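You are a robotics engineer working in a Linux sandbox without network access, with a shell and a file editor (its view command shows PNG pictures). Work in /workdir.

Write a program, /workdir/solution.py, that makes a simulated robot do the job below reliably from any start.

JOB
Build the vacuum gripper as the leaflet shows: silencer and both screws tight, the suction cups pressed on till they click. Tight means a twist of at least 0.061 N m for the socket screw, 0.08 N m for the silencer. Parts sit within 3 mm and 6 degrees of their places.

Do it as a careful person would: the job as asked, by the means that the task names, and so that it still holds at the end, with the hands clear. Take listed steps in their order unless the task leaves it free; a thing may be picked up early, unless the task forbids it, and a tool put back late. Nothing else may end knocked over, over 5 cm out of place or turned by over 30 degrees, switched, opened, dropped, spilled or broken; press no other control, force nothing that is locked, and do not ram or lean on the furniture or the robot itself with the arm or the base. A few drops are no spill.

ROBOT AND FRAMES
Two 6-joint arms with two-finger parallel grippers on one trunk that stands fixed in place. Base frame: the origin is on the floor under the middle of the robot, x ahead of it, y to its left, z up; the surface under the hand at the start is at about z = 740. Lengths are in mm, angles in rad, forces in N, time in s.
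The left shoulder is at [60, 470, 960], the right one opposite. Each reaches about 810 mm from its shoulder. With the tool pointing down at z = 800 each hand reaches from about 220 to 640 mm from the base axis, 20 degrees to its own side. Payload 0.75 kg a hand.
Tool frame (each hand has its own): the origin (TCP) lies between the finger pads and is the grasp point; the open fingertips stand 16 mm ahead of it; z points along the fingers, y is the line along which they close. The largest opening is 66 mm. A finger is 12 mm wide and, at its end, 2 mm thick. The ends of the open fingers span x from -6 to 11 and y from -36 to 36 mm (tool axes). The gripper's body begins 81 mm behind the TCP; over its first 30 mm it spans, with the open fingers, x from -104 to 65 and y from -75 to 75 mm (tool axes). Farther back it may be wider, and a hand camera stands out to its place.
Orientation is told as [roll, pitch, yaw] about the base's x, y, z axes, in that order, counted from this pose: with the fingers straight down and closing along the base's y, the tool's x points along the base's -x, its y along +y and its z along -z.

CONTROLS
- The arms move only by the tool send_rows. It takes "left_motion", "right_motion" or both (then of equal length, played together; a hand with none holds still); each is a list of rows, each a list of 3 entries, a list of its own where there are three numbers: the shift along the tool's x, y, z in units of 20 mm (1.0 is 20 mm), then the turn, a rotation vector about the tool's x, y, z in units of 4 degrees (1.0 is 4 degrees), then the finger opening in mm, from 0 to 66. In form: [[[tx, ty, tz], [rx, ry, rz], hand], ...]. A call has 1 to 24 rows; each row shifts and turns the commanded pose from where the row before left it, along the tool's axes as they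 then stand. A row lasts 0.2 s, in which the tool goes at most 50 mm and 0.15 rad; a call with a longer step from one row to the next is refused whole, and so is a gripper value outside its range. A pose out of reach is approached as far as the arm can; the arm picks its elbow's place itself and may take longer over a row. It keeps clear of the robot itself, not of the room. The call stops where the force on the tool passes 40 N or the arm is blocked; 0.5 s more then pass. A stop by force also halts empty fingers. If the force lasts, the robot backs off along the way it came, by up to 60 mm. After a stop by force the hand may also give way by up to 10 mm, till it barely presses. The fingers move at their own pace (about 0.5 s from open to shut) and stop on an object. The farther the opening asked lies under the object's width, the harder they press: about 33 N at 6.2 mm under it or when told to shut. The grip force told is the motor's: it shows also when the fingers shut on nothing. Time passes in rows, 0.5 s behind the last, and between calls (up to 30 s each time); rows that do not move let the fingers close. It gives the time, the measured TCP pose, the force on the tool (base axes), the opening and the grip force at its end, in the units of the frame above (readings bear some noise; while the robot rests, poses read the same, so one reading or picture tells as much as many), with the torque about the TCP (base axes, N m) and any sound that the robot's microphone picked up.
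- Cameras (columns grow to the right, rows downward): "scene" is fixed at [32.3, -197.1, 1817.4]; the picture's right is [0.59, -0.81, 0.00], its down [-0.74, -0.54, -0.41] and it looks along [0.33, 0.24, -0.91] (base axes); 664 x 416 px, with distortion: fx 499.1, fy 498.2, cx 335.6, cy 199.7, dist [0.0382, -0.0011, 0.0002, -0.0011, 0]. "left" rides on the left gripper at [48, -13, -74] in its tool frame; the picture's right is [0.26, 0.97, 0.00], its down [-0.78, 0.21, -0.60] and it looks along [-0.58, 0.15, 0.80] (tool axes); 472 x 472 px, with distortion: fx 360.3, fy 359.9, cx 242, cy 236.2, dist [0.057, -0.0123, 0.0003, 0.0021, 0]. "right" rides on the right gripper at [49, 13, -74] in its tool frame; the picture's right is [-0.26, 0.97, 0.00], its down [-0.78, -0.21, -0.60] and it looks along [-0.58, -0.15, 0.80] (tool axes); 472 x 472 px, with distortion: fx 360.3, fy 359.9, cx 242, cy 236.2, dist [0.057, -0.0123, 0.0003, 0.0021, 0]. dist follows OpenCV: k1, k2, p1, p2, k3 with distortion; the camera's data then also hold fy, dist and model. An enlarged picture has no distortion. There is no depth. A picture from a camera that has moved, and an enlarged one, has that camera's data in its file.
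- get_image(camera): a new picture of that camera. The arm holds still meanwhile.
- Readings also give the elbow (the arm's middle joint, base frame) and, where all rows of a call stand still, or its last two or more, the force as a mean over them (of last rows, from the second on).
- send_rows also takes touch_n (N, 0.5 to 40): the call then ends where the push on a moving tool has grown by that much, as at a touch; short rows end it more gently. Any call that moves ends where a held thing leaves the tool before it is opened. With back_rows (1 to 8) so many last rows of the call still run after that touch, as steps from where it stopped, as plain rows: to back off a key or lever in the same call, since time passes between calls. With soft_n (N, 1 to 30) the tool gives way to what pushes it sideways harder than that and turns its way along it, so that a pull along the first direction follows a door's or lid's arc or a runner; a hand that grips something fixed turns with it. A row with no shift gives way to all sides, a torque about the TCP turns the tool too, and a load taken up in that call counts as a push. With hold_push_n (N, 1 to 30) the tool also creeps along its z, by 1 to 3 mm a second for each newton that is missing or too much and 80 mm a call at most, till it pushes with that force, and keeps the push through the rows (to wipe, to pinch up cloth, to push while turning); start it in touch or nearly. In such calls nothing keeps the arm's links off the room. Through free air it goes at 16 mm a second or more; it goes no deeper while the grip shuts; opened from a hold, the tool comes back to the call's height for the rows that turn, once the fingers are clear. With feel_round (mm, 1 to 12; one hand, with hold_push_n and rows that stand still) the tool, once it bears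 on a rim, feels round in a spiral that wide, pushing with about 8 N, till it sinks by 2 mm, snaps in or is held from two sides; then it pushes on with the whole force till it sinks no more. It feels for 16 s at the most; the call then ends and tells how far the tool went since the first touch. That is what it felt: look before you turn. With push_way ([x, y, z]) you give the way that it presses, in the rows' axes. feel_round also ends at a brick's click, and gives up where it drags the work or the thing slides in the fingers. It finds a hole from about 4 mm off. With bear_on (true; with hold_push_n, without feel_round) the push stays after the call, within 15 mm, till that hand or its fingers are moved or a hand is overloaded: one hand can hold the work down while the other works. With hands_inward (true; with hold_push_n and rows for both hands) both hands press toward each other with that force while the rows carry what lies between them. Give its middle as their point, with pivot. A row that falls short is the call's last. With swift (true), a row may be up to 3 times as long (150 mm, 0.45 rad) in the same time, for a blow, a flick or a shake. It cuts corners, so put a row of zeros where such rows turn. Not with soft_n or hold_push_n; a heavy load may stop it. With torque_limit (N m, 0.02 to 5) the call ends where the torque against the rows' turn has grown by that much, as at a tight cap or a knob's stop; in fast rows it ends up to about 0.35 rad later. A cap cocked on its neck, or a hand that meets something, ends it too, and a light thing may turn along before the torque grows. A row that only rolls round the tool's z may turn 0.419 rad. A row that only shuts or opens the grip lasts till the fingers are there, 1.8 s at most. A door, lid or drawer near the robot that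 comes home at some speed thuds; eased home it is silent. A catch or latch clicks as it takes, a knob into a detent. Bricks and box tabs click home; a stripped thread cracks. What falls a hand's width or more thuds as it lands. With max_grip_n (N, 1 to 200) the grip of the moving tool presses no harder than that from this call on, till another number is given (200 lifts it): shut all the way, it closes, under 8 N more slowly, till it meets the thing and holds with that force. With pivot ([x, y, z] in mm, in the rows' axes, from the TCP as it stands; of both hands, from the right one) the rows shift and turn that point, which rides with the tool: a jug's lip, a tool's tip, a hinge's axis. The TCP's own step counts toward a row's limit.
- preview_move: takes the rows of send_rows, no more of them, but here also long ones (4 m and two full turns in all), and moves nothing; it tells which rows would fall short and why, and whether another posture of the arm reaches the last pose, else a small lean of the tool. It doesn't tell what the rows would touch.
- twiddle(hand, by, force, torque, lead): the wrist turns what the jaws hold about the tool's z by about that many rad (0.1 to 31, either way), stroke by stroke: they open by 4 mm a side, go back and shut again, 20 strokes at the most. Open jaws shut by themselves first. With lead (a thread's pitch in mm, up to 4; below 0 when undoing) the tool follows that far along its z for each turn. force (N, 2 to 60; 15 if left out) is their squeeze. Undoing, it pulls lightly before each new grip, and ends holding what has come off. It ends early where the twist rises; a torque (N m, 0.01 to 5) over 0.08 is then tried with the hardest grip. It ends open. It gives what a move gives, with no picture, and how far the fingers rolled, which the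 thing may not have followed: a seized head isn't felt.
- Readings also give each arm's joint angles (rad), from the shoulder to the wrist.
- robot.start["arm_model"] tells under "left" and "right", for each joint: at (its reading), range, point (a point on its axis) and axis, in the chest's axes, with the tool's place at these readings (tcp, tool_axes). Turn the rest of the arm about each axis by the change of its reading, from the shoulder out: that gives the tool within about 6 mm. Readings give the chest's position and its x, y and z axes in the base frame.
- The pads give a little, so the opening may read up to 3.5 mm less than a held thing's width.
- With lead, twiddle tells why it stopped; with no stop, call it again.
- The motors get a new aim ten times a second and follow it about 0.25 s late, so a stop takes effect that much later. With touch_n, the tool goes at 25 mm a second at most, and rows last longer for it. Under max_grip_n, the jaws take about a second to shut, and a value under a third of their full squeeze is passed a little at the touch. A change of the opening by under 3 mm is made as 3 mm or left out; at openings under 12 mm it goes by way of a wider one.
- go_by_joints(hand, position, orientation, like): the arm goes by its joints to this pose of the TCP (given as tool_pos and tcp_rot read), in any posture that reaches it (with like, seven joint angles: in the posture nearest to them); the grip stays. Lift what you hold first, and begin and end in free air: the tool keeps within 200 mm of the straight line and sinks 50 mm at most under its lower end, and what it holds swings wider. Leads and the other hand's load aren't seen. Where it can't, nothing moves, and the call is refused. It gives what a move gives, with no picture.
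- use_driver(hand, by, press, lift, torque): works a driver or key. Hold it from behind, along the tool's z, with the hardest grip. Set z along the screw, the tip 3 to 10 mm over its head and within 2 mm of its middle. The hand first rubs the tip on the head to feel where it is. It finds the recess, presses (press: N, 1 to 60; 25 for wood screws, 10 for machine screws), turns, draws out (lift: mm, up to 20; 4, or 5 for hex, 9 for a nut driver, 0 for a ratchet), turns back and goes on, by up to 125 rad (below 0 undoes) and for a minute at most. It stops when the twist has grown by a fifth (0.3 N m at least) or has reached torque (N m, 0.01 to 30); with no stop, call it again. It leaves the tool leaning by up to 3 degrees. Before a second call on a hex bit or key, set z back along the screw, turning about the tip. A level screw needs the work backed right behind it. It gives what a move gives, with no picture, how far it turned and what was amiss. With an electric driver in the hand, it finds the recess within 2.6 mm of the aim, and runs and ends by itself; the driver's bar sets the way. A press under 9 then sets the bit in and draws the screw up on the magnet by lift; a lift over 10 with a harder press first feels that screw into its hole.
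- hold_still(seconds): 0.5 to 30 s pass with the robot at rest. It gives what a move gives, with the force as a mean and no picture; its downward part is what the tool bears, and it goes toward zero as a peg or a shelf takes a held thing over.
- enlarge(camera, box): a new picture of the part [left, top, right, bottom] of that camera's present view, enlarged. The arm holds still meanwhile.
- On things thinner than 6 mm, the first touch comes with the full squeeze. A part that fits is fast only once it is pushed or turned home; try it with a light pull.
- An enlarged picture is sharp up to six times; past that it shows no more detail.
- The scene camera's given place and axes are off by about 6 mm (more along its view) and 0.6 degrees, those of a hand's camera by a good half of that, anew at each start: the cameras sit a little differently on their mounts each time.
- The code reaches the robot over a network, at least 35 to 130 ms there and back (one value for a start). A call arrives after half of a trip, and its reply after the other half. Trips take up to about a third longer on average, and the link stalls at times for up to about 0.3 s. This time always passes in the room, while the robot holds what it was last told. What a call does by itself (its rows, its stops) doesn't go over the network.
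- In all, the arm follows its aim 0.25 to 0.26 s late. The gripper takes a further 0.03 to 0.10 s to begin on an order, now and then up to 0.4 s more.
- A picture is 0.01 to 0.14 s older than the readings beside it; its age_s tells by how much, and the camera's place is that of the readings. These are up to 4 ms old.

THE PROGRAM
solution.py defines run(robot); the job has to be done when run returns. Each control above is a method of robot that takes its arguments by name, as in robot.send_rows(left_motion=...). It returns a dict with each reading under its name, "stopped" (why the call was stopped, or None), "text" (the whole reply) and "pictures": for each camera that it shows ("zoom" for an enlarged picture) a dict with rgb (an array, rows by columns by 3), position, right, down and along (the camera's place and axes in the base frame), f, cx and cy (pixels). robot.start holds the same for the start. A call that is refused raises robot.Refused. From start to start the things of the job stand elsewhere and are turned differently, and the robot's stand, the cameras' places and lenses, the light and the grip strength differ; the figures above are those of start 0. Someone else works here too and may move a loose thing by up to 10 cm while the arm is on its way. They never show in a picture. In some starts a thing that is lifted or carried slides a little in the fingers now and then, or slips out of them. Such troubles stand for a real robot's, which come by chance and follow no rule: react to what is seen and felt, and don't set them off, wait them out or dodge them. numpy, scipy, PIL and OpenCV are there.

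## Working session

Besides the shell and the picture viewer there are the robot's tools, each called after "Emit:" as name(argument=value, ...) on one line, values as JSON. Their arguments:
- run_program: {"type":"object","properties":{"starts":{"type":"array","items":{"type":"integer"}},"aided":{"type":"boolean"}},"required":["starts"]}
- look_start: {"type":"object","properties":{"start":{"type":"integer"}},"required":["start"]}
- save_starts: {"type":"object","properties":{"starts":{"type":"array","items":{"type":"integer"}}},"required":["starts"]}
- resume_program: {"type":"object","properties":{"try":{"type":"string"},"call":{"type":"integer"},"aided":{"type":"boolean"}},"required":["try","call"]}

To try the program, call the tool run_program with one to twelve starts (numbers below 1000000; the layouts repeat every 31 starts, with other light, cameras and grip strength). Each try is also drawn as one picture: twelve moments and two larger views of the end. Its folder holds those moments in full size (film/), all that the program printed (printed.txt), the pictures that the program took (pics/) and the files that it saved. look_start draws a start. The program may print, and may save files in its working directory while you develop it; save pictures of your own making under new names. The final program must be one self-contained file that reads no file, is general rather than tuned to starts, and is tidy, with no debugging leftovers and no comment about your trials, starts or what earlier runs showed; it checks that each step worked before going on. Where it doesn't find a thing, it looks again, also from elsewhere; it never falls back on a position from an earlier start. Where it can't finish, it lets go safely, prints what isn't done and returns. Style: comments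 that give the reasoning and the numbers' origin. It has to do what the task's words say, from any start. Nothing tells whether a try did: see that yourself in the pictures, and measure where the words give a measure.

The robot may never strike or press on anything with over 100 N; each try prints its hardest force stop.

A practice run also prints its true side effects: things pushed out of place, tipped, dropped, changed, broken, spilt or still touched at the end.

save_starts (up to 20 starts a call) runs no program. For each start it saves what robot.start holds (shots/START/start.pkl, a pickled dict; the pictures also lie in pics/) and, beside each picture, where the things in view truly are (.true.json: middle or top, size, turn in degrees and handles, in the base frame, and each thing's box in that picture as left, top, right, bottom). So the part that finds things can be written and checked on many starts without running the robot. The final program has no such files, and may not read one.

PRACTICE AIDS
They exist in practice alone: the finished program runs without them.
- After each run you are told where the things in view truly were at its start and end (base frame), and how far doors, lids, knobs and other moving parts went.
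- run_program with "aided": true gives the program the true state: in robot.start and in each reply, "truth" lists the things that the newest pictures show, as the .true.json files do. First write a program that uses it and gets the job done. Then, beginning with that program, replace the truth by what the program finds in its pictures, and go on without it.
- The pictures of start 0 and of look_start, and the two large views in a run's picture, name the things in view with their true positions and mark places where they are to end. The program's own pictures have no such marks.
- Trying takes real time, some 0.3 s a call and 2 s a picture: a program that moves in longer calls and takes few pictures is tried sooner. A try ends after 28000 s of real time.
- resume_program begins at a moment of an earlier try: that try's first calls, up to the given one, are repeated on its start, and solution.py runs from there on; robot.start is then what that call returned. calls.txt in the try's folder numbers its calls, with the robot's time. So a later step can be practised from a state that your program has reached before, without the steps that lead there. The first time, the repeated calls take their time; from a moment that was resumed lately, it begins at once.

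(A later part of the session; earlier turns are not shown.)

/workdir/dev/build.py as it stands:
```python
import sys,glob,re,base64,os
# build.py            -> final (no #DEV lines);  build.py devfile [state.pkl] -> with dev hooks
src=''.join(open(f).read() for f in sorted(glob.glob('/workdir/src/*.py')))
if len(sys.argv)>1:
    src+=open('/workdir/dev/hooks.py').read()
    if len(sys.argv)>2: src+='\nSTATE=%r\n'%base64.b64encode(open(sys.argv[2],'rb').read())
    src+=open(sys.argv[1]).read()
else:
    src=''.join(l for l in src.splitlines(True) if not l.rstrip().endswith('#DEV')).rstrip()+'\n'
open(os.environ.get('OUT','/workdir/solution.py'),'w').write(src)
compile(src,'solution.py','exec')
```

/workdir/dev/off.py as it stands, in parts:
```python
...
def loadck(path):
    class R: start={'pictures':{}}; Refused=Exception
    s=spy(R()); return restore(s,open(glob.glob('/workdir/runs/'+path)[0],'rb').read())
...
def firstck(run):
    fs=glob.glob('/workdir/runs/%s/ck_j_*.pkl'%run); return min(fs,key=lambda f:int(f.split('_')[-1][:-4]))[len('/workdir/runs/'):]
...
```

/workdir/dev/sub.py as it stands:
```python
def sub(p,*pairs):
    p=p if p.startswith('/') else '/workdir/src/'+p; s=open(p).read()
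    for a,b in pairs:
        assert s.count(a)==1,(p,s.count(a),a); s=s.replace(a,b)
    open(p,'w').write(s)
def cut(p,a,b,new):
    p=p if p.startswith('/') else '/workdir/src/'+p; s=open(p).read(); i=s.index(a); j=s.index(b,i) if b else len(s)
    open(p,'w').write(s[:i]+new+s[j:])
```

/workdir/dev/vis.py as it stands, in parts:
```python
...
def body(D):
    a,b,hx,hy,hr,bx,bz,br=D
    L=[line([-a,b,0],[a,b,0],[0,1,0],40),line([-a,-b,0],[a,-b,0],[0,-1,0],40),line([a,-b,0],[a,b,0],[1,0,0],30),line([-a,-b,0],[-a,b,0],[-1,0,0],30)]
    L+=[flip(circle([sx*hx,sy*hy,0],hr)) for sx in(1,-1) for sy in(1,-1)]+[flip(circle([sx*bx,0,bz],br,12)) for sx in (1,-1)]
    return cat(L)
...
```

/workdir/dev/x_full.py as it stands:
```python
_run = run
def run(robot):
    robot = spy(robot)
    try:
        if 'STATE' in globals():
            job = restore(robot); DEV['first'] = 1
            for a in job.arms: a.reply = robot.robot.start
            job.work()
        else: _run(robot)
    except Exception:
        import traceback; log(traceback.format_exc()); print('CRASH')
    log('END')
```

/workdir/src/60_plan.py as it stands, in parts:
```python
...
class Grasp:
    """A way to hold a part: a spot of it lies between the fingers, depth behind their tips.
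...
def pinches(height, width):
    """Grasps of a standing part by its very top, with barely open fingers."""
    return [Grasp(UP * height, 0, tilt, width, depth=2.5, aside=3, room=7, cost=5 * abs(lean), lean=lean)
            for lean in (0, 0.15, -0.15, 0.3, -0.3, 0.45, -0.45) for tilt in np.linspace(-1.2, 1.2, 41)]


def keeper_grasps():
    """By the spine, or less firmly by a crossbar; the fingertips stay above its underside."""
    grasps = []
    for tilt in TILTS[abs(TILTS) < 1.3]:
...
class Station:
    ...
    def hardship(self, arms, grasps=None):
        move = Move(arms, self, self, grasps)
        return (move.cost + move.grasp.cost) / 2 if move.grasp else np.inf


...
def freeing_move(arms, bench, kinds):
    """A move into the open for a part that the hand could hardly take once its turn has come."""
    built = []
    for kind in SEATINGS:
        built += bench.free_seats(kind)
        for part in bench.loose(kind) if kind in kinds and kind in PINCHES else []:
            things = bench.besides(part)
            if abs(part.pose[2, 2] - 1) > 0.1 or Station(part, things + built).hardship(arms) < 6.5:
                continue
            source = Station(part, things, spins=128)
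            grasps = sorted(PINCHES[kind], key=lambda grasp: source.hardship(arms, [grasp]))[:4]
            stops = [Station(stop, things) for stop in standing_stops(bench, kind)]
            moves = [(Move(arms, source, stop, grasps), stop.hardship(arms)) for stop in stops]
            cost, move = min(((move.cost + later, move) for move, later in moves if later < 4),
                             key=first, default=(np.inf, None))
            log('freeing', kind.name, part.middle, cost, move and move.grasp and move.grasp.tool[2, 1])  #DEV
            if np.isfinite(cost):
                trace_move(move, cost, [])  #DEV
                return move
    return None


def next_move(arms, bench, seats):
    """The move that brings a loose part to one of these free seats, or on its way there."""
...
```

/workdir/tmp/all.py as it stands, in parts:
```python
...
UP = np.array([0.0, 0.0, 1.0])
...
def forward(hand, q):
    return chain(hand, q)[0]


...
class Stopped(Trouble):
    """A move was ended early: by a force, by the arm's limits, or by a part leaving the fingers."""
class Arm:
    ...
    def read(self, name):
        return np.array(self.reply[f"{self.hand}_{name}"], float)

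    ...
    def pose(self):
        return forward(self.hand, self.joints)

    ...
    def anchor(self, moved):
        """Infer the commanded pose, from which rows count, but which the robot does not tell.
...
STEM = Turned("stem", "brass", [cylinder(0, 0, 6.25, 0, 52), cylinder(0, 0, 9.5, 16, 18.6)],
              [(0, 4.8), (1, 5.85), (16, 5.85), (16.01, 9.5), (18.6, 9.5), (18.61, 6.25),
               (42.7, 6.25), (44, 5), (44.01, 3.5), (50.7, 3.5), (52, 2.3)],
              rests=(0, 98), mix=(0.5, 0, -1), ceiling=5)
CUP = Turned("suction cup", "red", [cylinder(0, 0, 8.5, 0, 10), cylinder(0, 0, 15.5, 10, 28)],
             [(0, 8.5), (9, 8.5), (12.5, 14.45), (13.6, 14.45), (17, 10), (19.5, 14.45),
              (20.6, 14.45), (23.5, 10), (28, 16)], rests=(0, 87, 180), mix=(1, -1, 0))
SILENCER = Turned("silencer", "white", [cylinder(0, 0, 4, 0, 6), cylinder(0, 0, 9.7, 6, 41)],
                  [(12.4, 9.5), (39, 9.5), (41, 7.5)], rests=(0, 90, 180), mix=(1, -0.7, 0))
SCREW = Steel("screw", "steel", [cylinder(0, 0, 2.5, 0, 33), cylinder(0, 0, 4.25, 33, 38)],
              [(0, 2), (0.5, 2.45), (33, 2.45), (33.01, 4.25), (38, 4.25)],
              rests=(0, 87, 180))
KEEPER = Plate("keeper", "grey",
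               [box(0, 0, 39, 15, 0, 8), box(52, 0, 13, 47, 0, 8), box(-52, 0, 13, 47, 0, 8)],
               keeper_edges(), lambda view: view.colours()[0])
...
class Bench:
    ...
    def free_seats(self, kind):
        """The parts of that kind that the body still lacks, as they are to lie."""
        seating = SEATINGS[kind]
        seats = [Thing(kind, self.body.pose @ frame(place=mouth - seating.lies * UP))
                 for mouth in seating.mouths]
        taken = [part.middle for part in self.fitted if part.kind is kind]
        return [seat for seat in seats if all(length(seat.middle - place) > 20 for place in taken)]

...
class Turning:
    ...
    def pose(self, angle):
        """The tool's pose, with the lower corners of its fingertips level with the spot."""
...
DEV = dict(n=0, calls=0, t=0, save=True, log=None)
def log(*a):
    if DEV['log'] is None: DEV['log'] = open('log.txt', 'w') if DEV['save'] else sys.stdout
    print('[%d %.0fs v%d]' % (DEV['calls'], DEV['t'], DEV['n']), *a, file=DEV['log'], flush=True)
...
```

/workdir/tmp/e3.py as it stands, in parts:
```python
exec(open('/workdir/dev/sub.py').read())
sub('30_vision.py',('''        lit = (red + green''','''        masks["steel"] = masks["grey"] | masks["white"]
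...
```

```bash
cd /workdir; cat > tmp/e4.py <<'EOF'
exec(open('/workdir/dev/sub.py').read())
sub('60_plan.py',
('''    """Grasps of a standing part by its very top, with barely open fingers."""
    return [Grasp(UP * height, 0, tilt, width, depth=2.5, aside=3, room=7, cost=5 * abs(lean), lean=lean)
            for lean in (0, 0.15, -0.15, 0.3, -0.3, 0.45, -0.45) for tilt in np.linspace(-1.2, 1.2, 41)]
''','''    """Grasps of a standing part by its very top, with barely open fingers.

    Between the end of the reach and the body's edge there may be only two degrees of tilt to spare.
    """
    return [Grasp(UP * height, 0, tilt, width, depth=2.5, aside=3, room=7, cost=5 * abs(lean), lean=lean)
            for lean in (0, 0.15, -0.15, 0.3, -0.3, 0.45, -0.45)
            for tilt in np.linspace(-1.2, 1.2, 41 if lean else 201)]
'''),
("source.hardship(arms, [grasp]))[:4]","source.hardship(arms, [grasp]))[:8]"))
EOF
python3 tmp/e4.py; cat > tmp/t37.py <<'EOF'
exec(open('/workdir/dev/off.py').read())
for run in ('029_start30','030_start61','032_start123','031_start105','032_start112','032_start121','029_start4'):
    job=loadck(firstck(run)); b=job.bench; t=time.time()
    next_move(job.arms,b,b.free_seats(SILENCER)); print(run,'%.0f s'%(time.time()-t))
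EOF
OMP_NUM_THREADS=1 python3 tmp/t37.py | cut -c1-200; sed -n 316,356p runs/032_start123/log.txt | grep -v sink | cut -c1-150
```

```text
[57 0s v26] freeing suction cup [644.    65.97 753.94] 6.563988739031345 0.0
[57 0s v26] MOVE suction cup left [644.  66. 754.] -> [430. 120. 754.] RELAY w 31 cost 6.6 pick 36/591 [-0.1  0.7  0.1] put 36/543 [-0.6  1.4  2.2]
029_start30 14 s
[57 0s v26] freeing suction cup [644.35  65.89 754.01] 6.7089975409919465 0.0
[57 0s v26] MOVE suction cup left [644.  66. 754.] -> [430. 120. 754.] RELAY w 31 cost 6.7 pick 36/591 [-0.1  0.7  0.1] put 36/543 [-0.6  1.4  2.2]
030_start61 14 s
[57 0s v26] freeing suction cup [643.58  67.38 754.2 ] 5.611059605740721 0.0
[57 0s v26] MOVE suction cup left [644.  67. 754.] -> [430. 120. 754.] RELAY w 31 cost 5.6 pick 36/588 [-0.1  0.7  0.1] put 36/543 [-0.6  1.4  2.2]
032_start123 15 s
[57 0s v26] freeing stem [634.89  -2.54 766.04] 3.901151015679131 0.0
[57 0s v26] MOVE stem right [635.  -3. 766.] -> [ 330. -160.  766.] RELAY w 12.5 cost 3.9 pick 54/585 [ 0.8  0.4 -1. ] put 54/539 [ 0.5  1.8 -2.6]
031_start105 9 s
[57 0s v26] freeing suction cup [508.09  -7.4  753.73] 3.640868411265584 -0.29552020666133955
[57 0s v26] MOVE suction cup right [508.  -7. 754.] -> [310.  60. 754.] RELAY w 31 cost 3.6 pick 17/582 [ 0.1  1.  -1.9] put 17/543 [-0.3  0.9 -0.6]
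032_start112 21 s
[57 0s v26] freeing silencer [594.12  47.35 760.26] 3.421198578420417 0.13255086477370057
[57 0s v26] MOVE silencer left [594.  47. 760.] -> [470. 180. 760.] RELAY w 19 cost 3.4 pick 29/582 [-0.2  0.8 -2.5] put 29/542 [-0.4  1.4 -0.7]
032_start121 7 s
[57 0s v26] freeing suction cup [658.55 -92.47 753.64] 6.023494247402399 -0.3858122203406408
[57 0s v26] MOVE suction cup right [659. -92. 754.] -> [390.   0. 754.] RELAY w 31 cost 6.0 pick 37/582 [ 0.2  0.6 -2.8] put 37/534 [-0.8  1.  -0.7]
029_start4 12 s
[565 926s v121] MOVE screw left [432. 142. 744.] -> [549. 126. 804.]  w 8.5 cost 10.1 pick 55/480 [-1.1  1.2  2.3] put 32/540 [0.6 1.  1.7]
[569 936s v123] sight [ 2.01 -1.19  0.22] [ 5.5   3.29 -2.31 -0.02] 32 0.53 1.00 []
[574 942s v123] at grasp [0.22 0.1  0.11]
[575 943s v123] width 6.8 26.6 [-1.28  0.64  1.93]
[579 952s v124] hold [-0.8  0.1 -0.4] -0deg 5 1.00 [551.4 131.1 853.9] []
[580 952s v125] body [-2.2   0.91 -1.28] 69 0.87
[585 958s v125] hover [ 0.28 -0.01  3.25]
[587 960s v125] MISS [ 0.5   0.01 27.99]
[590 964s v126] hold [ 0.  0. -0.] 0deg 5 1.00 [547.4 125.  856.1] []
[591 964s v127] body [-2.41  0.91 -1.27] 55 0.86
[593 967s v127] hover [-0.05  0.09  1.74]
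[595 969s v127] MISS [-1.78  0.21 27.92]
[598 973s v128] hold [ 0.1  0.1 -0. ] 0deg 4 0.80 [548.7 127.4 854.3] []
[599 973s v129] body [-2.65  0.91 -1.23] 58 0.77
[605 980s v129] hover [ 0.12 -0.39  3.79]
[607 982s v129] MISS [ 1.67 -2.05 27.93]
[610 986s v130] hold [ 0.  0. -0.] -0deg 4 0.80 [549.8 126.  855.3] []
[611 986s v131] body [-2.25  0.83 -1.3 ] 57 0.86
[612 988s v131] hover [ 0.28 -0.43  3.21]
[614 991s v131] MISS [ 0.23 -1.99 28.36]
[617 994s v132] hold [ 0. -0.  0.] -0deg 6 1.00 [549.2 126.4 853.7] []
[618 994s v133] body [-2.3  0.8 -1.3] 56 0.82
[619 996s v133] hover [-0.07 -0.41  2.6 ]
[621 999s v133] MISS [-0.54  0.08 28.11]
[624 1002s v134] hold [ 0. -0.  0.] -0deg 6 1.00 [547.9 127.5 853.8] []
[625 1002s v135] body [-2.35  0.83 -1.1 ] 65 0.84
[630 1008s v135] hover [-0.46  0.77  2.79]
```

```bash
cd /workdir; for r in 028_start10 028_start27 029_start30; do grep -B3 -m1 "TROUBLE.*left the tool" runs/$r/log.txt | cut -c1-150; grep -A60 -m1 "TROUBLE.*left the tool" runs/$r/log.txt | grep -m1 MOVE | cut -c1-100; done; grep -B4 -m1 "TROUBLE" runs/029_start24/log.txt | cut -c1-150
```

```text
[267 405s v57] at grasp [-0.44  0.45 -0.24]
[268 406s v57] width 25.4 29.8 [-1.09  0.08 -0.87]
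[270 410s v57]   > send_ro l 17  [371.0, 215.5, 902.3] F [0.1, 0.4, 0.1] Tz 0.05 w 0.0 22.6 {'stopped': 'stopped in row 4 (left hand): the held thing 
[270 410s v57] TROUBLE stopped in row 4 (left hand): the held thing left the tool; the commanded pose is now the measured one
[327 487s v83] MOVE keeper left [402. 170. 756.] -> [398. -99. 808.]  w 26 cost 4.6 pick 24/570 [0.3
[238 362s v50] at grasp [0.94 0.83 0.43]
[239 363s v50] width 11.0 28.8 [1.02 1.46 0.67]
[240 365s v50]   > send_ro l 7  [420.3, 252.8, 807.1] F [-1.6, 0.5, -0.4] Tz 0.05 w 0.0 22.0 {'stopped': 'stopped in row 6 (left hand): the held thing
[240 365s v50] TROUBLE stopped in row 6 (left hand): the held thing left the tool; the commanded pose is now the measured one
[297 439s v76] MOVE stem left [417. 247. 748.] -> [430. -80. 766.] RELAY w 12.5 cost 9.6 pick 50/533
[392 657s v66] width 6.9 32.0 [-0.22  0.83  0.48]
[393 658s v66]   > send_ro r 7  [581.4, -132.6, 819.9] F [-0.9, -0.9, -0.1] Tz 0.01 w 0.0 25.0 {'stopped': 'stopped in row 5 (right hand): the held th
[393 658s v66] PUT BACK stopped in row 5 (right hand): the held thing left the tool; the commanded pose is now the measured one
[393 658s v66] TROUBLE stopped in row 5 (right hand): the held thing left the tool; the commanded pose is now the measured one
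[197 306s v41] hover [-0.47  0.32  2.79]
[198 307s v41]   sink 3 [0.97 0.26 2.85] [-5.  -1.2  7.9] 5.6
[199 309s v41]   sink 8 [0.96 0.18 2.75] [-2.9  0.8 12.3] 5.6
[200 312s v41] PUT BACK the stem has slipped out of the fingers
[200 312s v41] TROUBLE the stem has slipped out of the fingers
```

```bash
cd /workdir; cat > dev/x_drop.py <<'EOF'
# fault injection: the fingers open in mid-carry, for the keeper and two other parts
_play, _carry = Arm.play, carry
INJ = dict(n=0, rows=None)
def carry(bench, move, to_seat):
    if 'rng' not in INJ:
        rng = INJ['rng'] = np.random.default_rng(int(abs(DEV['spy'].start['left_tool_pos'][0]) * 10))
        INJ['kinds'] = [KEEPER] + [[SILENCER, STEM, SCREW, CUP][i] for i in rng.choice(4, 2, replace=False)]
        if bench.body.pose[0, 3] > 520 and bench.body.pose[1, 3] > 120: INJ['kinds'] = []
    INJ['rows'] = int(INJ['rng'].integers(3, 19)) if move.part.kind in INJ['kinds'] else None
    _carry(bench, move, to_seat)
def play(self, rows):
    k = INJ['rows']
    if self.held and k is not None:
        if k < len(rows):
            INJ['rows'] = None; INJ['kinds'].remove(self.held.kind)
            log('INJECT', self.held.kind.name, k, len(rows))
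            still = [[0, 0, 0], [0, 0, 0], 0.0]
            _play(self, rows[:k] + [[a, b, min(self.opening + 16, 66)] for a, b, _ in (rows[k:] + [still] * 3)[:3]] + [still] * 2)
            self.way = np.zeros(6); self.aim = forward(self.hand, self.reading); self.anchor(False)
            raise Stopped('injected drop')
        INJ['rows'] -= len(rows)
    _play(self, rows)
Arm.play = play
EOF
cat dev/x_full.py >> dev/x_drop.py; sed -i "s/^_run = run/PATIENCE = 5\n_run = run/" dev/x_drop.py; python3 dev/build.py dev/x_drop.py; python3 dev/names.py | head -2
```

```text
undefined STATE in restore
unused: ['time']
```

Emit:
run_program(starts=[124,125,126,127,128,129,130,131,132,133,154,185], aided=true)

```text
start 124: the program ran to its end; ended at 1356 s after 884 calls; force stops 0; side effects: none; picture: runs/033_start124/film.png
truly, at the start (base frame, mm): brass stem middle [553.0, 286.0, 766.0], turned -51.0 degrees; brass stem middle [224.0, 187.0, 766.0], turned 107.0 degrees; brass stem middle [360.0, 11.0, 766.0], turned 155.0 degrees; brass stem middle [336.0, 332.0, 766.0], turned -69.0 degrees; keeper middle [440.0, 98.0, 756.0], turned -90.0 degrees; suction cup middle [299.0, 21.0, 754.0], turned -154.0 degrees; suction cup middle [307.0, -134.0, 754.0], turned 48.0 degrees; suction cup middle [328.0, -470.0, 754.0], turned -114.0 degrees; suction cup middle [231.0, -468.0, 754.0], turned 166.0 degrees; silencer middle [245.0, 46.0, 761.0], turned -133.0 degrees; stem board middle [310.0, 170.0, 751.0], turned -90.0 degrees; silencer block middle [270.0, -200.0, 747.0], turned -90.0 degrees; hex driver middle [479.0, -428.0, 807.0], turned -91.0 degrees; peg board middle [310.0, -360.0, 747.0], turned -90.0 degrees; leaflet middle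 [638.0, -12.0, 873.0], turned -98.0 degrees; screw block middle [480.0, -389.0, 755.0], turned -91.0 degrees
truly, at the end (base frame, mm): brass stem middle [361.0, -48.0, 812.0], turned -83.0 degrees; brass stem middle [361.0, -152.0, 812.0], turned -71.0 degrees; brass stem middle [429.0, -152.0, 812.0], turned -92.0 degrees; keeper middle [395.0, -101.0, 809.0], turned -90.0 degrees; suction cup middle [361.0, -48.0, 844.0], turned 173.0 degrees; suction cup middle [429.0, -48.0, 844.0], turned 92.0 degrees; suction cup middle [429.0, -152.0, 844.0], turned -58.0 degrees; suction cup middle [361.0, -152.0, 844.0], turned -161.0 degrees; socket screw middle [395.0, -124.0, 799.0], turned -119.0 degrees; silencer middle [395.0, -212.0, 806.0], turned 76.0 degrees; hex driver middle [479.0, -427.0, 807.0], turned -91.0 degrees; peg board middle [310.0, -360.0, 747.0], turned -90.0 degrees; screw block middle [480.0, -389.0, 755.0], turned -91.0 degrees; silencer block middle [270.0, -200.0, 747.0], turned -90.0 degrees; stem board middle [310.0, 170.0, 751.0], turned -90.0 degrees
Trying anew: injected drop.
Trying anew: injected drop.
Trying anew: injected drop.
The vacuum gripper is built.

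start 125: the program ran to its end; ended at 803 s after 540 calls; force stops 0; side effects: none; picture: runs/033_start125/film.png
truly, at the start (base frame, mm): brass stem middle [494.0, 261.0, 766.0], turned 103.0 degrees; brass stem middle [533.0, 536.0, 766.0], turned 165.0 degrees; brass stem middle [425.0, 511.0, 766.0], turned 40.0 degrees; brass stem middle [483.0, 26.0, 766.0], turned -23.0 degrees; keeper middle [533.0, 421.0, 756.0], turned -112.0 degrees; suction cup middle [551.0, 156.0, 754.0], turned -138.0 degrees; suction cup middle [341.0, -254.0, 754.0], turned 85.0 degrees; suction cup middle [567.0, -81.0, 754.0], turned -72.0 degrees; suction cup middle [269.0, -121.0, 754.0], turned 173.0 degrees; socket screw middle [475.0, -109.0, 763.0], turned -93.0 degrees; socket screw middle [474.0, -142.0, 763.0], turned -93.0 degrees; silencer middle [587.0, 300.0, 761.0], turned 116.0 degrees; hex driver middle [471.0, -193.0, 807.0], turned -93.0 degrees; peg board middle [360.0, -110.0, 747.0], turned -90.0 degrees; screw block middle [473.0, -154.0, 755.0], turned -93.0 degrees; silencer block middle [320.0, 50.0, 747.0], turned -90.0 degrees
truly, at the end (base frame, mm): brass stem middle [479.0, 98.0, 812.0], turned 125.0 degrees; brass stem middle [411.0, 202.0, 812.0], turned 120.0 degrees; brass stem middle [479.0, 202.0, 812.0], turned -4.0 degrees; brass stem middle [411.0, 98.0, 812.0], turned 67.0 degrees; keeper middle [541.0, 369.0, 755.0], turned -152.0 degrees; suction cup middle [551.0, 156.0, 754.0], turned -138.0 degrees; suction cup middle [341.0, -254.0, 754.0], turned 85.0 degrees; suction cup middle [567.0, -81.0, 754.0], turned -72.0 degrees; suction cup middle [269.0, -121.0, 754.0], turned 173.0 degrees; silencer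 middle [445.0, 38.0, 806.0], turned 78.0 degrees; stem board middle [360.0, 420.0, 751.0], turned -90.0 degrees; hex driver middle [471.0, -193.0, 807.0], turned -93.0 degrees; keeper rest middle [533.0, 422.0, 746.0], turned -112.0 degrees; screw block middle [473.0, -154.0, 755.0], turned -93.0 degrees; peg board middle [360.0, -110.0, 747.0], turned -90.0 degrees
Trying anew: injected drop.
Trying anew: injected drop.
Trying anew: no keeper is to be seen.
Trying anew: no keeper is to be seen.
Trying anew: no keeper is to be seen.
Trying anew: no keeper is to be seen.
Not done: fit a keeper, fit a screw, tighten a screw, fit a screw, tighten a screw, fit a suction cup, fit a suction cup, fit a suction cup, fit a suction cup.

start 126: the program ran to its end; ended at 1372 s after 915 calls; force stops 0; side effects: none; picture: runs/033_start126/film.png
truly, at the start (base frame, mm): brass stem middle [581.0, 167.0, 766.0], turned -52.0 degrees; brass stem middle [522.0, -65.0, 766.0], turned -84.0 degrees; brass stem middle [498.0, 29.0, 766.0], turned -151.0 degrees; brass stem middle [580.0, 243.0, 766.0], turned 120.0 degrees; keeper middle [466.0, 175.0, 756.0], turned -92.0 degrees; suction cup middle [488.0, -226.0, 754.0], turned 52.0 degrees; suction cup middle [320.0, -115.0, 754.0], turned 47.0 degrees; suction cup middle [471.0, -287.0, 754.0], turned -162.0 degrees; suction cup middle [366.0, -489.0, 754.0], turned -111.0 degrees; socket screw middle [542.0, -363.0, 763.0], turned -87.0 degrees; socket screw middle [544.0, -396.0, 763.0], turned -87.0 degrees; silencer middle [356.0, -47.0, 761.0], turned -150.0 degrees; stem board middle [360.0, 170.0, 751.0], turned -90.0 degrees; silencer block middle [320.0, -200.0, 747.0], turned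 -90.0 degrees; keeper rest middle [466.0, 175.0, 746.0], turned -92.0 degrees; peg board middle [360.0, -360.0, 747.0], turned -90.0 degrees
truly, at the end (base frame, mm): brass stem middle [411.0, -48.0, 812.0], turned -88.0 degrees; brass stem middle [479.0, -152.0, 812.0], turned -52.0 degrees; brass stem middle [411.0, -152.0, 812.0], turned -103.0 degrees; brass stem middle [479.0, -48.0, 812.0], turned 128.0 degrees; keeper middle [445.0, -101.0, 809.0], turned -90.0 degrees; suction cup middle [479.0, -48.0, 844.0], turned -50.0 degrees; suction cup middle [479.0, -152.0, 844.0], turned 13.0 degrees; suction cup middle [411.0, -48.0, 844.0], turned -150.0 degrees; suction cup middle [411.0, -152.0, 844.0], turned -67.0 degrees; socket screw middle [445.0, -124.0, 799.0], turned -110.0 degrees; silencer middle [445.0, -212.0, 806.0], turned -132.0 degrees; hex driver middle [547.0, -445.0, 807.0], turned -86.0 degrees; peg board middle [360.0, -360.0, 747.0], turned -90.0 degrees; screw block middle [544.0, -408.0, 755.0], turned -87.0 degrees; silencer block middle [320.0, -200.0, 747.0], turned -90.0 degrees; stem board middle [360.0, 170.0, 751.0], turned -90.0 degrees
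Trying anew: injected drop.
Trying anew: injected drop.
Trying anew: injected drop.
The vacuum gripper is built.

start 127: the program ran to its end; ended at 997 s after 637 calls; force stops 0; side effects: none; picture: runs/033_start127/film.png
truly, at the start (base frame, mm): brass stem middle [395.0, -65.0, 766.0], turned 21.0 degrees; brass stem middle [424.0, -237.0, 766.0], turned -104.0 degrees; brass stem middle [317.0, 174.0, 766.0], turned -109.0 degrees; keeper middle [428.0, 135.0, 756.0], turned -73.0 degrees; suction cup middle [362.0, -493.0, 754.0], turned -1.0 degrees; suction cup middle [460.0, -104.0, 754.0], turned 35.0 degrees; suction cup middle [300.0, -281.0, 754.0], turned -128.0 degrees; suction cup middle [406.0, -294.0, 754.0], turned -128.0 degrees; socket screw middle [448.0, -398.0, 763.0], turned -86.0 degrees; socket screw middle [450.0, -431.0, 763.0], turned -86.0 degrees; silencer middle [225.0, -501.0, 761.0], turned 168.0 degrees; hex driver middle [453.0, -482.0, 807.0], turned -86.0 degrees; screw block middle [451.0, -443.0, 755.0], turned -86.0 degrees; stem board middle [260.0, 120.0, 751.0], turned -90.0 degrees; keeper rest middle [428.0, 135.0, 746.0], turned -73.0 degrees; peg board middle [260.0, -410.0, 747.0], turned -90.0 degrees
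truly, at the end (base frame, mm): brass stem middle [346.0, -72.0, 748.0], turned 128.0 degrees; brass stem middle [311.0, -202.0, 812.0], turned -34.0 degrees; brass stem middle [379.0, -202.0, 812.0], turned -165.0 degrees; brass stem middle [311.0, -98.0, 812.0], turned 168.0 degrees; keeper middle [428.0, 135.0, 756.0], turned -73.0 degrees; suction cup middle [362.0, -493.0, 754.0], turned -1.0 degrees; suction cup middle [460.0, -104.0, 754.0], turned 35.0 degrees; suction cup middle [300.0, -281.0, 754.0], turned -128.0 degrees; suction cup middle [406.0, -294.0, 754.0], turned -128.0 degrees; socket screw middle [448.0, -398.0, 763.0], turned -86.0 degrees; socket screw middle [450.0, -431.0, 763.0], turned -86.0 degrees; silencer middle [345.0, -262.0, 806.0], turned -167.0 degrees; hex driver middle [453.0, -482.0, 807.0], turned -86.0 degrees; screw block middle [451.0, -443.0, 755.0], turned -86.0 degrees; peg board middle [260.0, -410.0, 747.0], turned -90.0 degrees; silencer block middle [220.0, -250.0, 747.0], turned -90.0 degrees
Trying anew: injected drop.
Trying anew: there is no way to bring a stem to its place.
Trying anew: stopped in row 6 (right hand): the held thing left the tool; the commanded pose is now the measured one.
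Trying anew: there is no way to bring a stem to its place.
Trying anew: there is no way to bring a stem to its place.
Trying anew: there is no way to bring a stem to its place.
Trying anew: there is no way to bring a stem to its place.
Trying anew: there is no way to bring a stem to its place.
Not done: fit a stem, fit a keeper, fit a screw, tighten a screw, fit a screw, tighten a screw, fit a suction cup, fit a suction cup, fit a suction cup, fit a suction cup.

start 128: the program ran to its end; ended at 2304 s after 1479 calls; force stops 0; side effects: none; picture: runs/033_start128/film.png
truly, at the start (base frame, mm): brass stem middle [569.0, 348.0, 766.0], turned -65.0 degrees; brass stem middle [484.0, -165.0, 766.0], turned 175.0 degrees; brass stem middle [419.0, 62.0, 766.0], turned -138.0 degrees; brass stem middle [402.0, -60.0, 766.0], turned -165.0 degrees; keeper middle [659.0, 106.0, 756.0], turned -106.0 degrees; suction cup middle [374.0, -227.0, 754.0], turned -108.0 degrees; suction cup middle [553.0, -212.0, 754.0], turned -6.0 degrees; suction cup middle [622.0, -205.0, 754.0], turned 44.0 degrees; suction cup middle [652.0, -89.0, 754.0], turned -69.0 degrees; socket screw middle [605.0, -332.0, 763.0], turned -73.0 degrees; socket screw middle [615.0, -363.0, 763.0], turned -73.0 degrees; silencer middle [482.0, -423.0, 761.0], turned 113.0 degrees; silencer block middle [420.0, -150.0, 747.0], turned -90.0 degrees; peg board middle [460.0, -310.0, 747.0], turned -90.0 degrees; stem board middle [460.0, 220.0, 751.0], turned -90.0 degrees; hex driver middle [628.0, -412.0, 807.0], turned -73.0 degrees
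truly, at the end (base frame, mm): brass stem middle [579.0, 2.0, 812.0], turned -12.0 degrees; brass stem middle [511.0, -102.0, 812.0], turned 169.0 degrees; brass stem middle [511.0, 2.0, 812.0], turned -169.0 degrees; brass stem middle [579.0, -102.0, 812.0], turned -146.0 degrees; keeper middle [545.0, -49.0, 809.0], turned -91.0 degrees; suction cup middle [511.0, -102.0, 844.0], turned 40.0 degrees; suction cup middle [511.0, 2.0, 844.0], turned -38.0 degrees; suction cup middle [579.0, -102.0, 844.0], turned 23.0 degrees; suction cup middle [625.0, -36.0, 754.0], turned 102.0 degrees; silencer middle [545.0, -162.0, 806.0], turned 76.0 degrees; hex driver middle [629.0, -411.0, 807.0], turned -74.0 degrees; peg board middle [460.0, -310.0, 747.0], turned -90.0 degrees; screw block middle [618.0, -375.0, 755.0], turned -74.0 degrees; stem board middle [460.0, 220.0, 751.0], turned -90.0 degrees
Trying anew: injected drop.
Trying anew: injected drop.
Trying anew: injected drop.
Looking again: something has been moved.
Trying anew: no suction cup is to be seen.
Trying anew: no suction cup is to be seen.
Trying anew: no suction cup is to be seen.
Trying anew: no suction cup is to be seen.
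CRASH

start 129: the program ran to its end; ended at 1560 s after 954 calls; force stops 0; side effects: none; picture: runs/033_start129/film.png
truly, at the start (base frame, mm): brass stem middle [277.0, 254.0, 766.0], turned 144.0 degrees; brass stem middle [636.0, 436.0, 766.0], turned -34.0 degrees; brass stem middle [331.0, 163.0, 766.0], turned -125.0 degrees; brass stem middle [325.0, 253.0, 748.0], turned -8.0 degrees; keeper middle [473.0, 384.0, 756.0], turned -75.0 degrees; suction cup middle [325.0, -14.0, 754.0], turned -172.0 degrees; suction cup middle [493.0, 247.0, 754.0], turned -30.0 degrees; suction cup middle [377.0, 223.0, 754.0], turned 15.0 degrees; suction cup middle [532.0, 21.0, 754.0], turned 175.0 degrees; socket screw middle [477.0, -84.0, 763.0], turned -91.0 degrees; socket screw middle [476.0, -117.0, 763.0], turned -91.0 degrees; silencer middle [550.0, -87.0, 761.0], turned 115.0 degrees; silencer block middle [320.0, 50.0, 747.0], turned -90.0 degrees; peg board middle [360.0, -110.0, 747.0], turned -90.0 degrees; hex driver middle [474.0, -168.0, 807.0], turned -91.0 degrees; screw block middle [476.0, -129.0, 755.0], turned -91.0 degrees
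truly, at the end (base frame, mm): brass stem middle [479.0, 202.0, 812.0], turned 155.0 degrees; brass stem middle [479.0, 98.0, 812.0], turned -79.0 degrees; brass stem middle [411.0, 202.0, 812.0], turned -114.0 degrees; brass stem middle [411.0, 98.0, 812.0], turned 146.0 degrees; keeper middle [445.0, 150.0, 809.0], turned -90.0 degrees; suction cup middle [325.0, -14.0, 754.0], turned -172.0 degrees; suction cup middle [493.0, 247.0, 754.0], turned -30.0 degrees; suction cup middle [377.0, 223.0, 754.0], turned 15.0 degrees; suction cup middle [532.0, 21.0, 754.0], turned 175.0 degrees; socket screw middle [526.0, -26.0, 743.0], turned -143.0 degrees; silencer middle [445.0, 38.0, 806.0], turned 170.0 degrees; stem board middle [324.0, 409.0, 751.0], turned -97.0 degrees; keeper rest middle [473.0, 384.0, 746.0], turned -75.0 degrees; hex driver middle [474.0, -168.0, 807.0], turned -91.0 degrees; screw block middle [476.0, -129.0, 755.0], turned -91.0 degrees
Trying anew: injected drop.
Trying anew: injected drop.
Trying anew: injected drop.
Looking again: the screw is not where it was seen.
Trying anew: the fingers missed the screw.
Trying anew: the fingers missed the screw.
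Trying anew: there is no way to bring a screw to its place.
Looking again: the screw is not where it was seen.
Trying anew: the fingers missed the screw.
Trying anew: the fingers missed the screw.
Trying anew: the fingers missed the screw.
Not done: tighten a screw, fit a screw, tighten a screw, fit a suction cup, fit a suction cup, fit a suction cup, fit a suction cup.

start 130: the program ran to its end; ended at 719 s after 480 calls; force stops 0; side effects: none; picture: runs/033_start130/film.png
truly, at the start (base frame, mm): brass stem middle [237.0, 218.0, 766.0], turned -92.0 degrees; brass stem middle [222.0, 66.0, 766.0], turned -120.0 degrees; brass stem middle [298.0, -23.0, 766.0], turned -79.0 degrees; brass stem middle [358.0, 58.0, 766.0], turned -22.0 degrees; keeper middle [491.0, 92.0, 756.0], turned -110.0 degrees; suction cup middle [328.0, -132.0, 754.0], turned 29.0 degrees; suction cup middle [387.0, -370.0, 754.0], turned -110.0 degrees; suction cup middle [519.0, -128.0, 754.0], turned -167.0 degrees; suction cup middle [336.0, -223.0, 762.0], turned 56.0 degrees; socket screw middle [488.0, -304.0, 763.0], turned -99.0 degrees; socket screw middle [482.0, -336.0, 763.0], turned -99.0 degrees; silencer middle [274.0, -97.0, 761.0], turned -95.0 degrees; hex driver middle [473.0, -386.0, 807.0], turned -99.0 degrees; peg board middle [313.0, -260.0, 747.0], turned -93.0 degrees; stem board middle [310.0, 220.0, 751.0], turned -90.0 degrees; silencer block middle [270.0, -150.0, 747.0], turned -90.0 degrees
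truly, at the end (base frame, mm): brass stem middle [361.0, 2.0, 812.0], turned -5.0 degrees; brass stem middle [361.0, -102.0, 812.0], turned -65.0 degrees; brass stem middle [429.0, -102.0, 812.0], turned -55.0 degrees; brass stem middle [430.0, 2.0, 812.0], turned -1.0 degrees; keeper middle [423.0, -29.0, 831.0], turned -70.0 degrees; suction cup middle [328.0, -132.0, 754.0], turned 29.0 degrees; suction cup middle [387.0, -370.0, 754.0], turned -110.0 degrees; suction cup middle [519.0, -128.0, 754.0], turned -167.0 degrees; suction cup middle [336.0, -223.0, 762.0], turned 56.0 degrees; socket screw middle [482.0, -336.0, 763.0], turned -99.0 degrees; silencer middle [395.0, -162.0, 806.0], turned -107.0 degrees; hex driver middle [473.0, -386.0, 807.0], turned -99.0 degrees; screw block middle [480.0, -348.0, 755.0], turned -99.0 degrees; peg board middle [313.0, -260.0, 747.0], turned -93.0 degrees; stem board middle [310.0, 220.0, 751.0], turned -90.0 degrees; silencer block middle [270.0, -150.0, 747.0], turned -90.0 degrees
Trying anew: injected drop.
Trying anew: no keeper is to be seen.
Trying anew: no keeper is to be seen.
Trying anew: no keeper is to be seen.
Trying anew: no keeper is to be seen.
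Not done: fit a keeper, fit a screw, tighten a screw, fit a screw, tighten a screw, fit a suction cup, fit a suction cup, fit a suction cup, fit a suction cup.

start 131: the program ran to its end; ended at 1361 s after 881 calls; force stops 0; side effects: none; picture: runs/033_start131/film.png
truly, at the start (base frame, mm): brass stem middle [406.0, 204.0, 766.0], turned 146.0 degrees; brass stem middle [308.0, 151.0, 766.0], turned -34.0 degrees; brass stem middle [383.0, 252.0, 766.0], turned -97.0 degrees; brass stem middle [417.0, -51.0, 766.0], turned 141.0 degrees; keeper middle [410.0, 346.0, 756.0], turned -93.0 degrees; suction cup middle [302.0, -312.0, 754.0], turned 27.0 degrees; suction cup middle [542.0, -212.0, 754.0], turned 44.0 degrees; suction cup middle [238.0, -240.0, 754.0], turned 14.0 degrees; suction cup middle [297.0, -212.0, 762.0], turned 15.0 degrees; socket screw middle [445.0, -131.0, 763.0], turned -104.0 degrees; socket screw middle [437.0, -163.0, 763.0], turned -104.0 degrees; silencer middle [498.0, 21.0, 761.0], turned 57.0 degrees; hex driver middle [424.0, -212.0, 807.0], turned -104.0 degrees; silencer block middle [270.0, 0.0, 747.0], turned -90.0 degrees; peg board middle [297.0, -159.0, 747.0], turned -91.0 degrees; screw block middle [434.0, -175.0, 755.0], turned -104.0 degrees
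truly, at the end (base frame, mm): brass stem middle [429.0, 48.0, 812.0], turned -11.0 degrees; brass stem middle [429.0, 152.0, 812.0], turned -79.0 degrees; brass stem middle [361.0, 152.0, 812.0], turned -101.0 degrees; brass stem middle [361.0, 48.0, 812.0], turned 102.0 degrees; keeper middle [394.0, 100.0, 809.0], turned -90.0 degrees; suction cup middle [361.0, 48.0, 844.0], turned 68.0 degrees; suction cup middle [429.0, 48.0, 844.0], turned 168.0 degrees; socket screw middle [395.0, 124.0, 799.0], turned -45.0 degrees; silencer middle [395.0, -12.0, 806.0], turned 63.0 degrees; stem board middle [310.0, 370.0, 751.0], turned -90.0 degrees; hex driver middle [425.0, -211.0, 807.0], turned -104.0 degrees; screw block middle [434.0, -175.0, 755.0], turned -104.0 degrees; peg board middle [296.0, -159.0, 747.0], turned -91.0 degrees
Trying anew: injected drop.
Trying anew: injected drop.
Trying anew: injected drop.
The vacuum gripper is built.

start 132: the program ran to its end; ended at 1280 s after 860 calls; force stops 0; side effects: none; picture: runs/033_start132/film.png
truly, at the start (base frame, mm): brass stem middle [225.0, 157.0, 766.0], turned 109.0 degrees; brass stem middle [414.0, 91.0, 766.0], turned 68.0 degrees; brass stem middle [505.0, 91.0, 766.0], turned 132.0 degrees; keeper middle [509.0, 268.0, 756.0], turned -69.0 degrees; suction cup middle [410.0, -397.0, 754.0], turned 11.0 degrees; suction cup middle [278.0, -30.0, 754.0], turned -127.0 degrees; suction cup middle [436.0, -110.0, 754.0], turned -160.0 degrees; suction cup middle [492.0, -74.0, 754.0], turned -173.0 degrees; socket screw middle [452.0, -173.0, 763.0], turned -94.0 degrees; socket screw middle [449.0, -206.0, 763.0], turned -94.0 degrees; silencer middle [316.0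, 96.0, 761.0], turned 16.0 degrees; stem board middle [310.0, 270.0, 751.0], turned -90.0 degrees; silencer block middle [270.0, -100.0, 747.0], turned -90.0 degrees; hex driver middle [444.0, -256.0, 807.0], turned -94.0 degrees; peg board middle [310.0, -260.0, 747.0], turned -90.0 degrees; screw block middle [448.0, -218.0, 755.0], turned -94.0 degrees
truly, at the end (base frame, mm): brass stem middle [429.0, 52.0, 812.0], turned -124.0 degrees; brass stem middle [429.0, -52.0, 812.0], turned 101.0 degrees; brass stem middle [361.0, 52.0, 812.0], turned -169.0 degrees; brass stem middle [361.0, -52.0, 812.0], turned 132.0 degrees; keeper middle [396.0, 0.0, 809.0], turned -90.0 degrees; suction cup middle [361.0, -52.0, 844.0], turned 56.0 degrees; suction cup middle [429.0, 52.0, 844.0], turned -139.0 degrees; suction cup middle [429.0, -52.0, 844.0], turned 179.0 degrees; suction cup middle [361.0, 52.0, 844.0], turned 131.0 degrees; silencer middle [395.0, -112.0, 806.0], turned -23.0 degrees; hex driver middle [445.0, -256.0, 806.0], turned -94.0 degrees; stem board middle [310.0, 270.0, 751.0], turned -90.0 degrees; peg board middle [310.0, -260.0, 747.0], turned -90.0 degrees; screw block middle [447.0, -219.0, 755.0], turned -94.0 degrees; keeper rest middle [508.0, 269.0, 746.0], turned -69.0 degrees
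Trying anew: injected drop.
Trying anew: injected drop.
Trying anew: injected drop.
The vacuum gripper is built.

start 133: the program ran to its end; ended at 1632 s after 996 calls; force stops 0; side effects: none; picture: runs/033_start133/film.png
truly, at the start (base frame, mm): brass stem middle [496.0, 312.0, 766.0], turned -133.0 degrees; brass stem middle [386.0, 398.0, 766.0], turned 113.0 degrees; brass stem middle [565.0, 271.0, 766.0], turned 80.0 degrees; brass stem middle [452.0, 82.0, 766.0], turned -20.0 degrees; keeper middle [557.0, 144.0, 756.0], turned -75.0 degrees; suction cup middle [352.0, -29.0, 754.0], turned 99.0 degrees; suction cup middle [386.0, 25.0, 754.0], turned 24.0 degrees; suction cup middle [491.0, -157.0, 754.0], turned -32.0 degrees; suction cup middle [563.0, -143.0, 754.0], turned 52.0 degrees; socket screw middle [543.0, -251.0, 763.0], turned -85.0 degrees; socket screw middle [546.0, -283.0, 763.0], turned -85.0 degrees; silencer middle [638.0, -18.0, 761.0], turned -140.0 degrees; silencer block middle [370.0, -100.0, 747.0], turned -90.0 degrees; stem board middle [410.0, 270.0, 751.0], turned -90.0 degrees; peg board middle [410.0, -260.0, 747.0], turned -90.0 degrees; keeper rest middle [557.0, 144.0, 746.0], turned -75.0 degrees
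truly, at the end (base frame, mm): brass stem middle [461.0, -52.0, 812.0], turned 79.0 degrees; brass stem middle [529.0, -52.0, 812.0], turned -146.0 degrees; brass stem middle [529.0, 52.0, 812.0], turned 101.0 degrees; brass stem middle [461.0, 52.0, 812.0], turned 12.0 degrees; keeper middle [496.0, 0.0, 809.0], turned -90.0 degrees; suction cup middle [352.0, -29.0, 754.0], turned 99.0 degrees; suction cup middle [386.0, 25.0, 754.0], turned 24.0 degrees; suction cup middle [491.0, -157.0, 754.0], turned -32.0 degrees; suction cup middle [563.0, -143.0, 754.0], turned 52.0 degrees; socket screw middle [578.0, -237.0, 759.0], turned -90.0 degrees; silencer middle [495.0, -112.0, 806.0], turned -162.0 degrees; hex driver middle [550.0, -333.0, 807.0], turned -85.0 degrees; stem board middle [410.0, 270.0, 751.0], turned -90.0 degrees; peg board middle [410.0, -260.0, 747.0], turned -90.0 degrees; screw block middle [547.0, -295.0, 755.0], turned -85.0 degrees
Trying anew: injected drop.
Trying anew: stopped in row 7 (left hand): the held thing left the tool; the commanded pose is now the measured one.
Looking again: the keeper is not where it was seen.
Trying anew: the keeper sits askew in the fingers.
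Trying anew: injected drop.
Looking again: the screw is not where it was seen.
Trying anew: the fingers missed the screw.
Trying anew: the fingers missed the screw.
Trying anew: the fingers missed the screw.
Trying anew: the fingers missed the screw.
Not done: tighten a screw, fit a screw, tighten a screw, fit a suction cup, fit a suction cup, fit a suction cup, fit a suction cup.

start 154: the program ran to its end; ended at 934 s after 618 calls; force stops 0; side effects: none; picture: runs/033_start154/film.png
truly, at the start (base frame, mm): brass stem middle [476.0, 106.0, 766.0], turned 2.0 degrees; brass stem middle [619.0, 532.0, 766.0], turned -102.0 degrees; brass stem middle [597.0, 486.0, 766.0], turned 89.0 degrees; brass stem middle [515.0, 232.0, 766.0], turned -177.0 degrees; keeper middle [594.0, 370.0, 756.0], turned -99.0 degrees; suction cup middle [432.0, -35.0, 754.0], turned -57.0 degrees; suction cup middle [420.0, 247.0, 754.0], turned -16.0 degrees; suction cup middle [640.0, 66.0, 754.0], turned -156.0 degrees; suction cup middle [426.0, -159.0, 762.0], turned -54.0 degrees; socket screw middle [595.0, -97.0, 763.0], turned -93.0 degrees; socket screw middle [593.0, -130.0, 763.0], turned -93.0 degrees; silencer middle [612.0, 7.0, 761.0], turned 105.0 degrees; peg board middle [427.0, -140.0, 747.0], turned -90.0 degrees; silencer block middle [420.0, 50.0, 747.0], turned -90.0 degrees; hex driver middle [589.0, -180.0, 807.0], turned -93.0 degrees; screw block middle [592.0, -142.0, 755.0], turned -93.0 degrees
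truly, at the end (base frame, mm): brass stem middle [579.0, 98.0, 812.0], turned -18.0 degrees; brass stem middle [511.0, 98.0, 812.0], turned -123.0 degrees; brass stem middle [511.0, 202.0, 812.0], turned 57.0 degrees; brass stem middle [579.0, 202.0, 812.0], turned -101.0 degrees; keeper middle [545.0, 150.0, 809.0], turned -90.0 degrees; suction cup middle [432.0, -35.0, 754.0], turned -57.0 degrees; suction cup middle [420.0, 247.0, 754.0], turned -16.0 degrees; suction cup middle [426.0, 121.0, 754.0], turned -68.0 degrees; silencer middle [545.0, 38.0, 806.0], turned 68.0 degrees; stem board middle [460.0, 420.0, 751.0], turned -90.0 degrees; keeper rest middle [594.0, 369.0, 746.0], turned -99.0 degrees; peg board middle [427.0, -140.0, 747.0], turned -90.0 degrees
Trying anew: stopped in row 16 (left hand): the held thing left the tool; the commanded pose is now the measured one.
Trying anew: no keeper is to be seen.
Trying anew: no keeper is to be seen.
Trying anew: no keeper is to be seen.
Trying anew: no keeper is to be seen.
Not done: fit a keeper, fit a screw, tighten a screw, fit a screw, tighten a screw, fit a suction cup, fit a suction cup, fit a suction cup, fit a suction cup.

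start 185: the program ran to its end; ended at 938 s after 572 calls; force stops 0; side effects: none; picture: runs/033_start185/film.png
truly, at the start (base frame, mm): brass stem middle [476.0, 106.0, 766.0], turned 2.0 degrees; brass stem middle [619.0, 532.0, 766.0], turned -102.0 degrees; brass stem middle [597.0, 486.0, 766.0], turned 89.0 degrees; brass stem middle [515.0, 232.0, 766.0], turned -177.0 degrees; keeper middle [594.0, 370.0, 756.0], turned -99.0 degrees; suction cup middle [432.0, -35.0, 754.0], turned -57.0 degrees; suction cup middle [640.0, 66.0, 754.0], turned -156.0 degrees; suction cup middle [426.0, -159.0, 762.0], turned -54.0 degrees; socket screw middle [595.0, -97.0, 763.0], turned -93.0 degrees; socket screw middle [593.0, -130.0, 763.0], turned -93.0 degrees; silencer middle [612.0, 7.0, 761.0], turned 105.0 degrees; stem board middle [460.0, 420.0, 751.0], turned -90.0 degrees; keeper rest middle [594.0, 370.0, 746.0], turned -99.0 degrees; peg board middle [427.0, -140.0, 747.0], turned -90.0 degrees; silencer block middle [420.0, 50.0, 747.0], turned -90.0 degrees; hex driver middle [589.0, -180.0, 807.0], turned -93.0 degrees
truly, at the end (base frame, mm): brass stem middle [579.0, 202.0, 812.0], turned -19.0 degrees; brass stem middle [511.0, 98.0, 812.0], turned -133.0 degrees; brass stem middle [511.0, 202.0, 812.0], turned 56.0 degrees; brass stem middle [579.0, 98.0, 812.0], turned -120.0 degrees; keeper middle [544.0, 150.0, 809.0], turned -90.0 degrees; suction cup middle [432.0, -35.0, 754.0], turned -57.0 degrees; suction cup middle [420.0, 247.0, 754.0], turned -16.0 degrees; suction cup middle [430.0, 117.0, 754.0], turned -68.0 degrees; suction cup middle [426.0, -159.0, 762.0], turned -54.0 degrees; socket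 screw middle [595.0, -97.0, 763.0], turned -93.0 degrees; socket screw middle [593.0, -130.0, 763.0], turned -93.0 degrees; silencer middle [545.0, 38.0, 806.0], turned 80.0 degrees; stem board middle [460.0, 420.0, 751.0], turned -90.0 degrees; keeper rest middle [594.0, 370.0, 746.0], turned -99.0 degrees; hex driver middle [589.0, -180.0, 807.0], turned -93.0 degrees; peg board middle [427.0, -140.0, 747.0], turned -90.0 degrees
Trying anew: there is no way to bring a screw to its place.
Trying anew: there is no way to bring a screw to its place.
Trying anew: there is no way to bring a screw to its place.
Trying anew: there is no way to bring a screw to its place.
Trying anew: there is no way to bring a screw to its place.
Not done: fit a screw, tighten a screw, fit a screw, tighten a screw, fit a suction cup, fit a suction cup, fit a suction cup, fit a suction cup.
```

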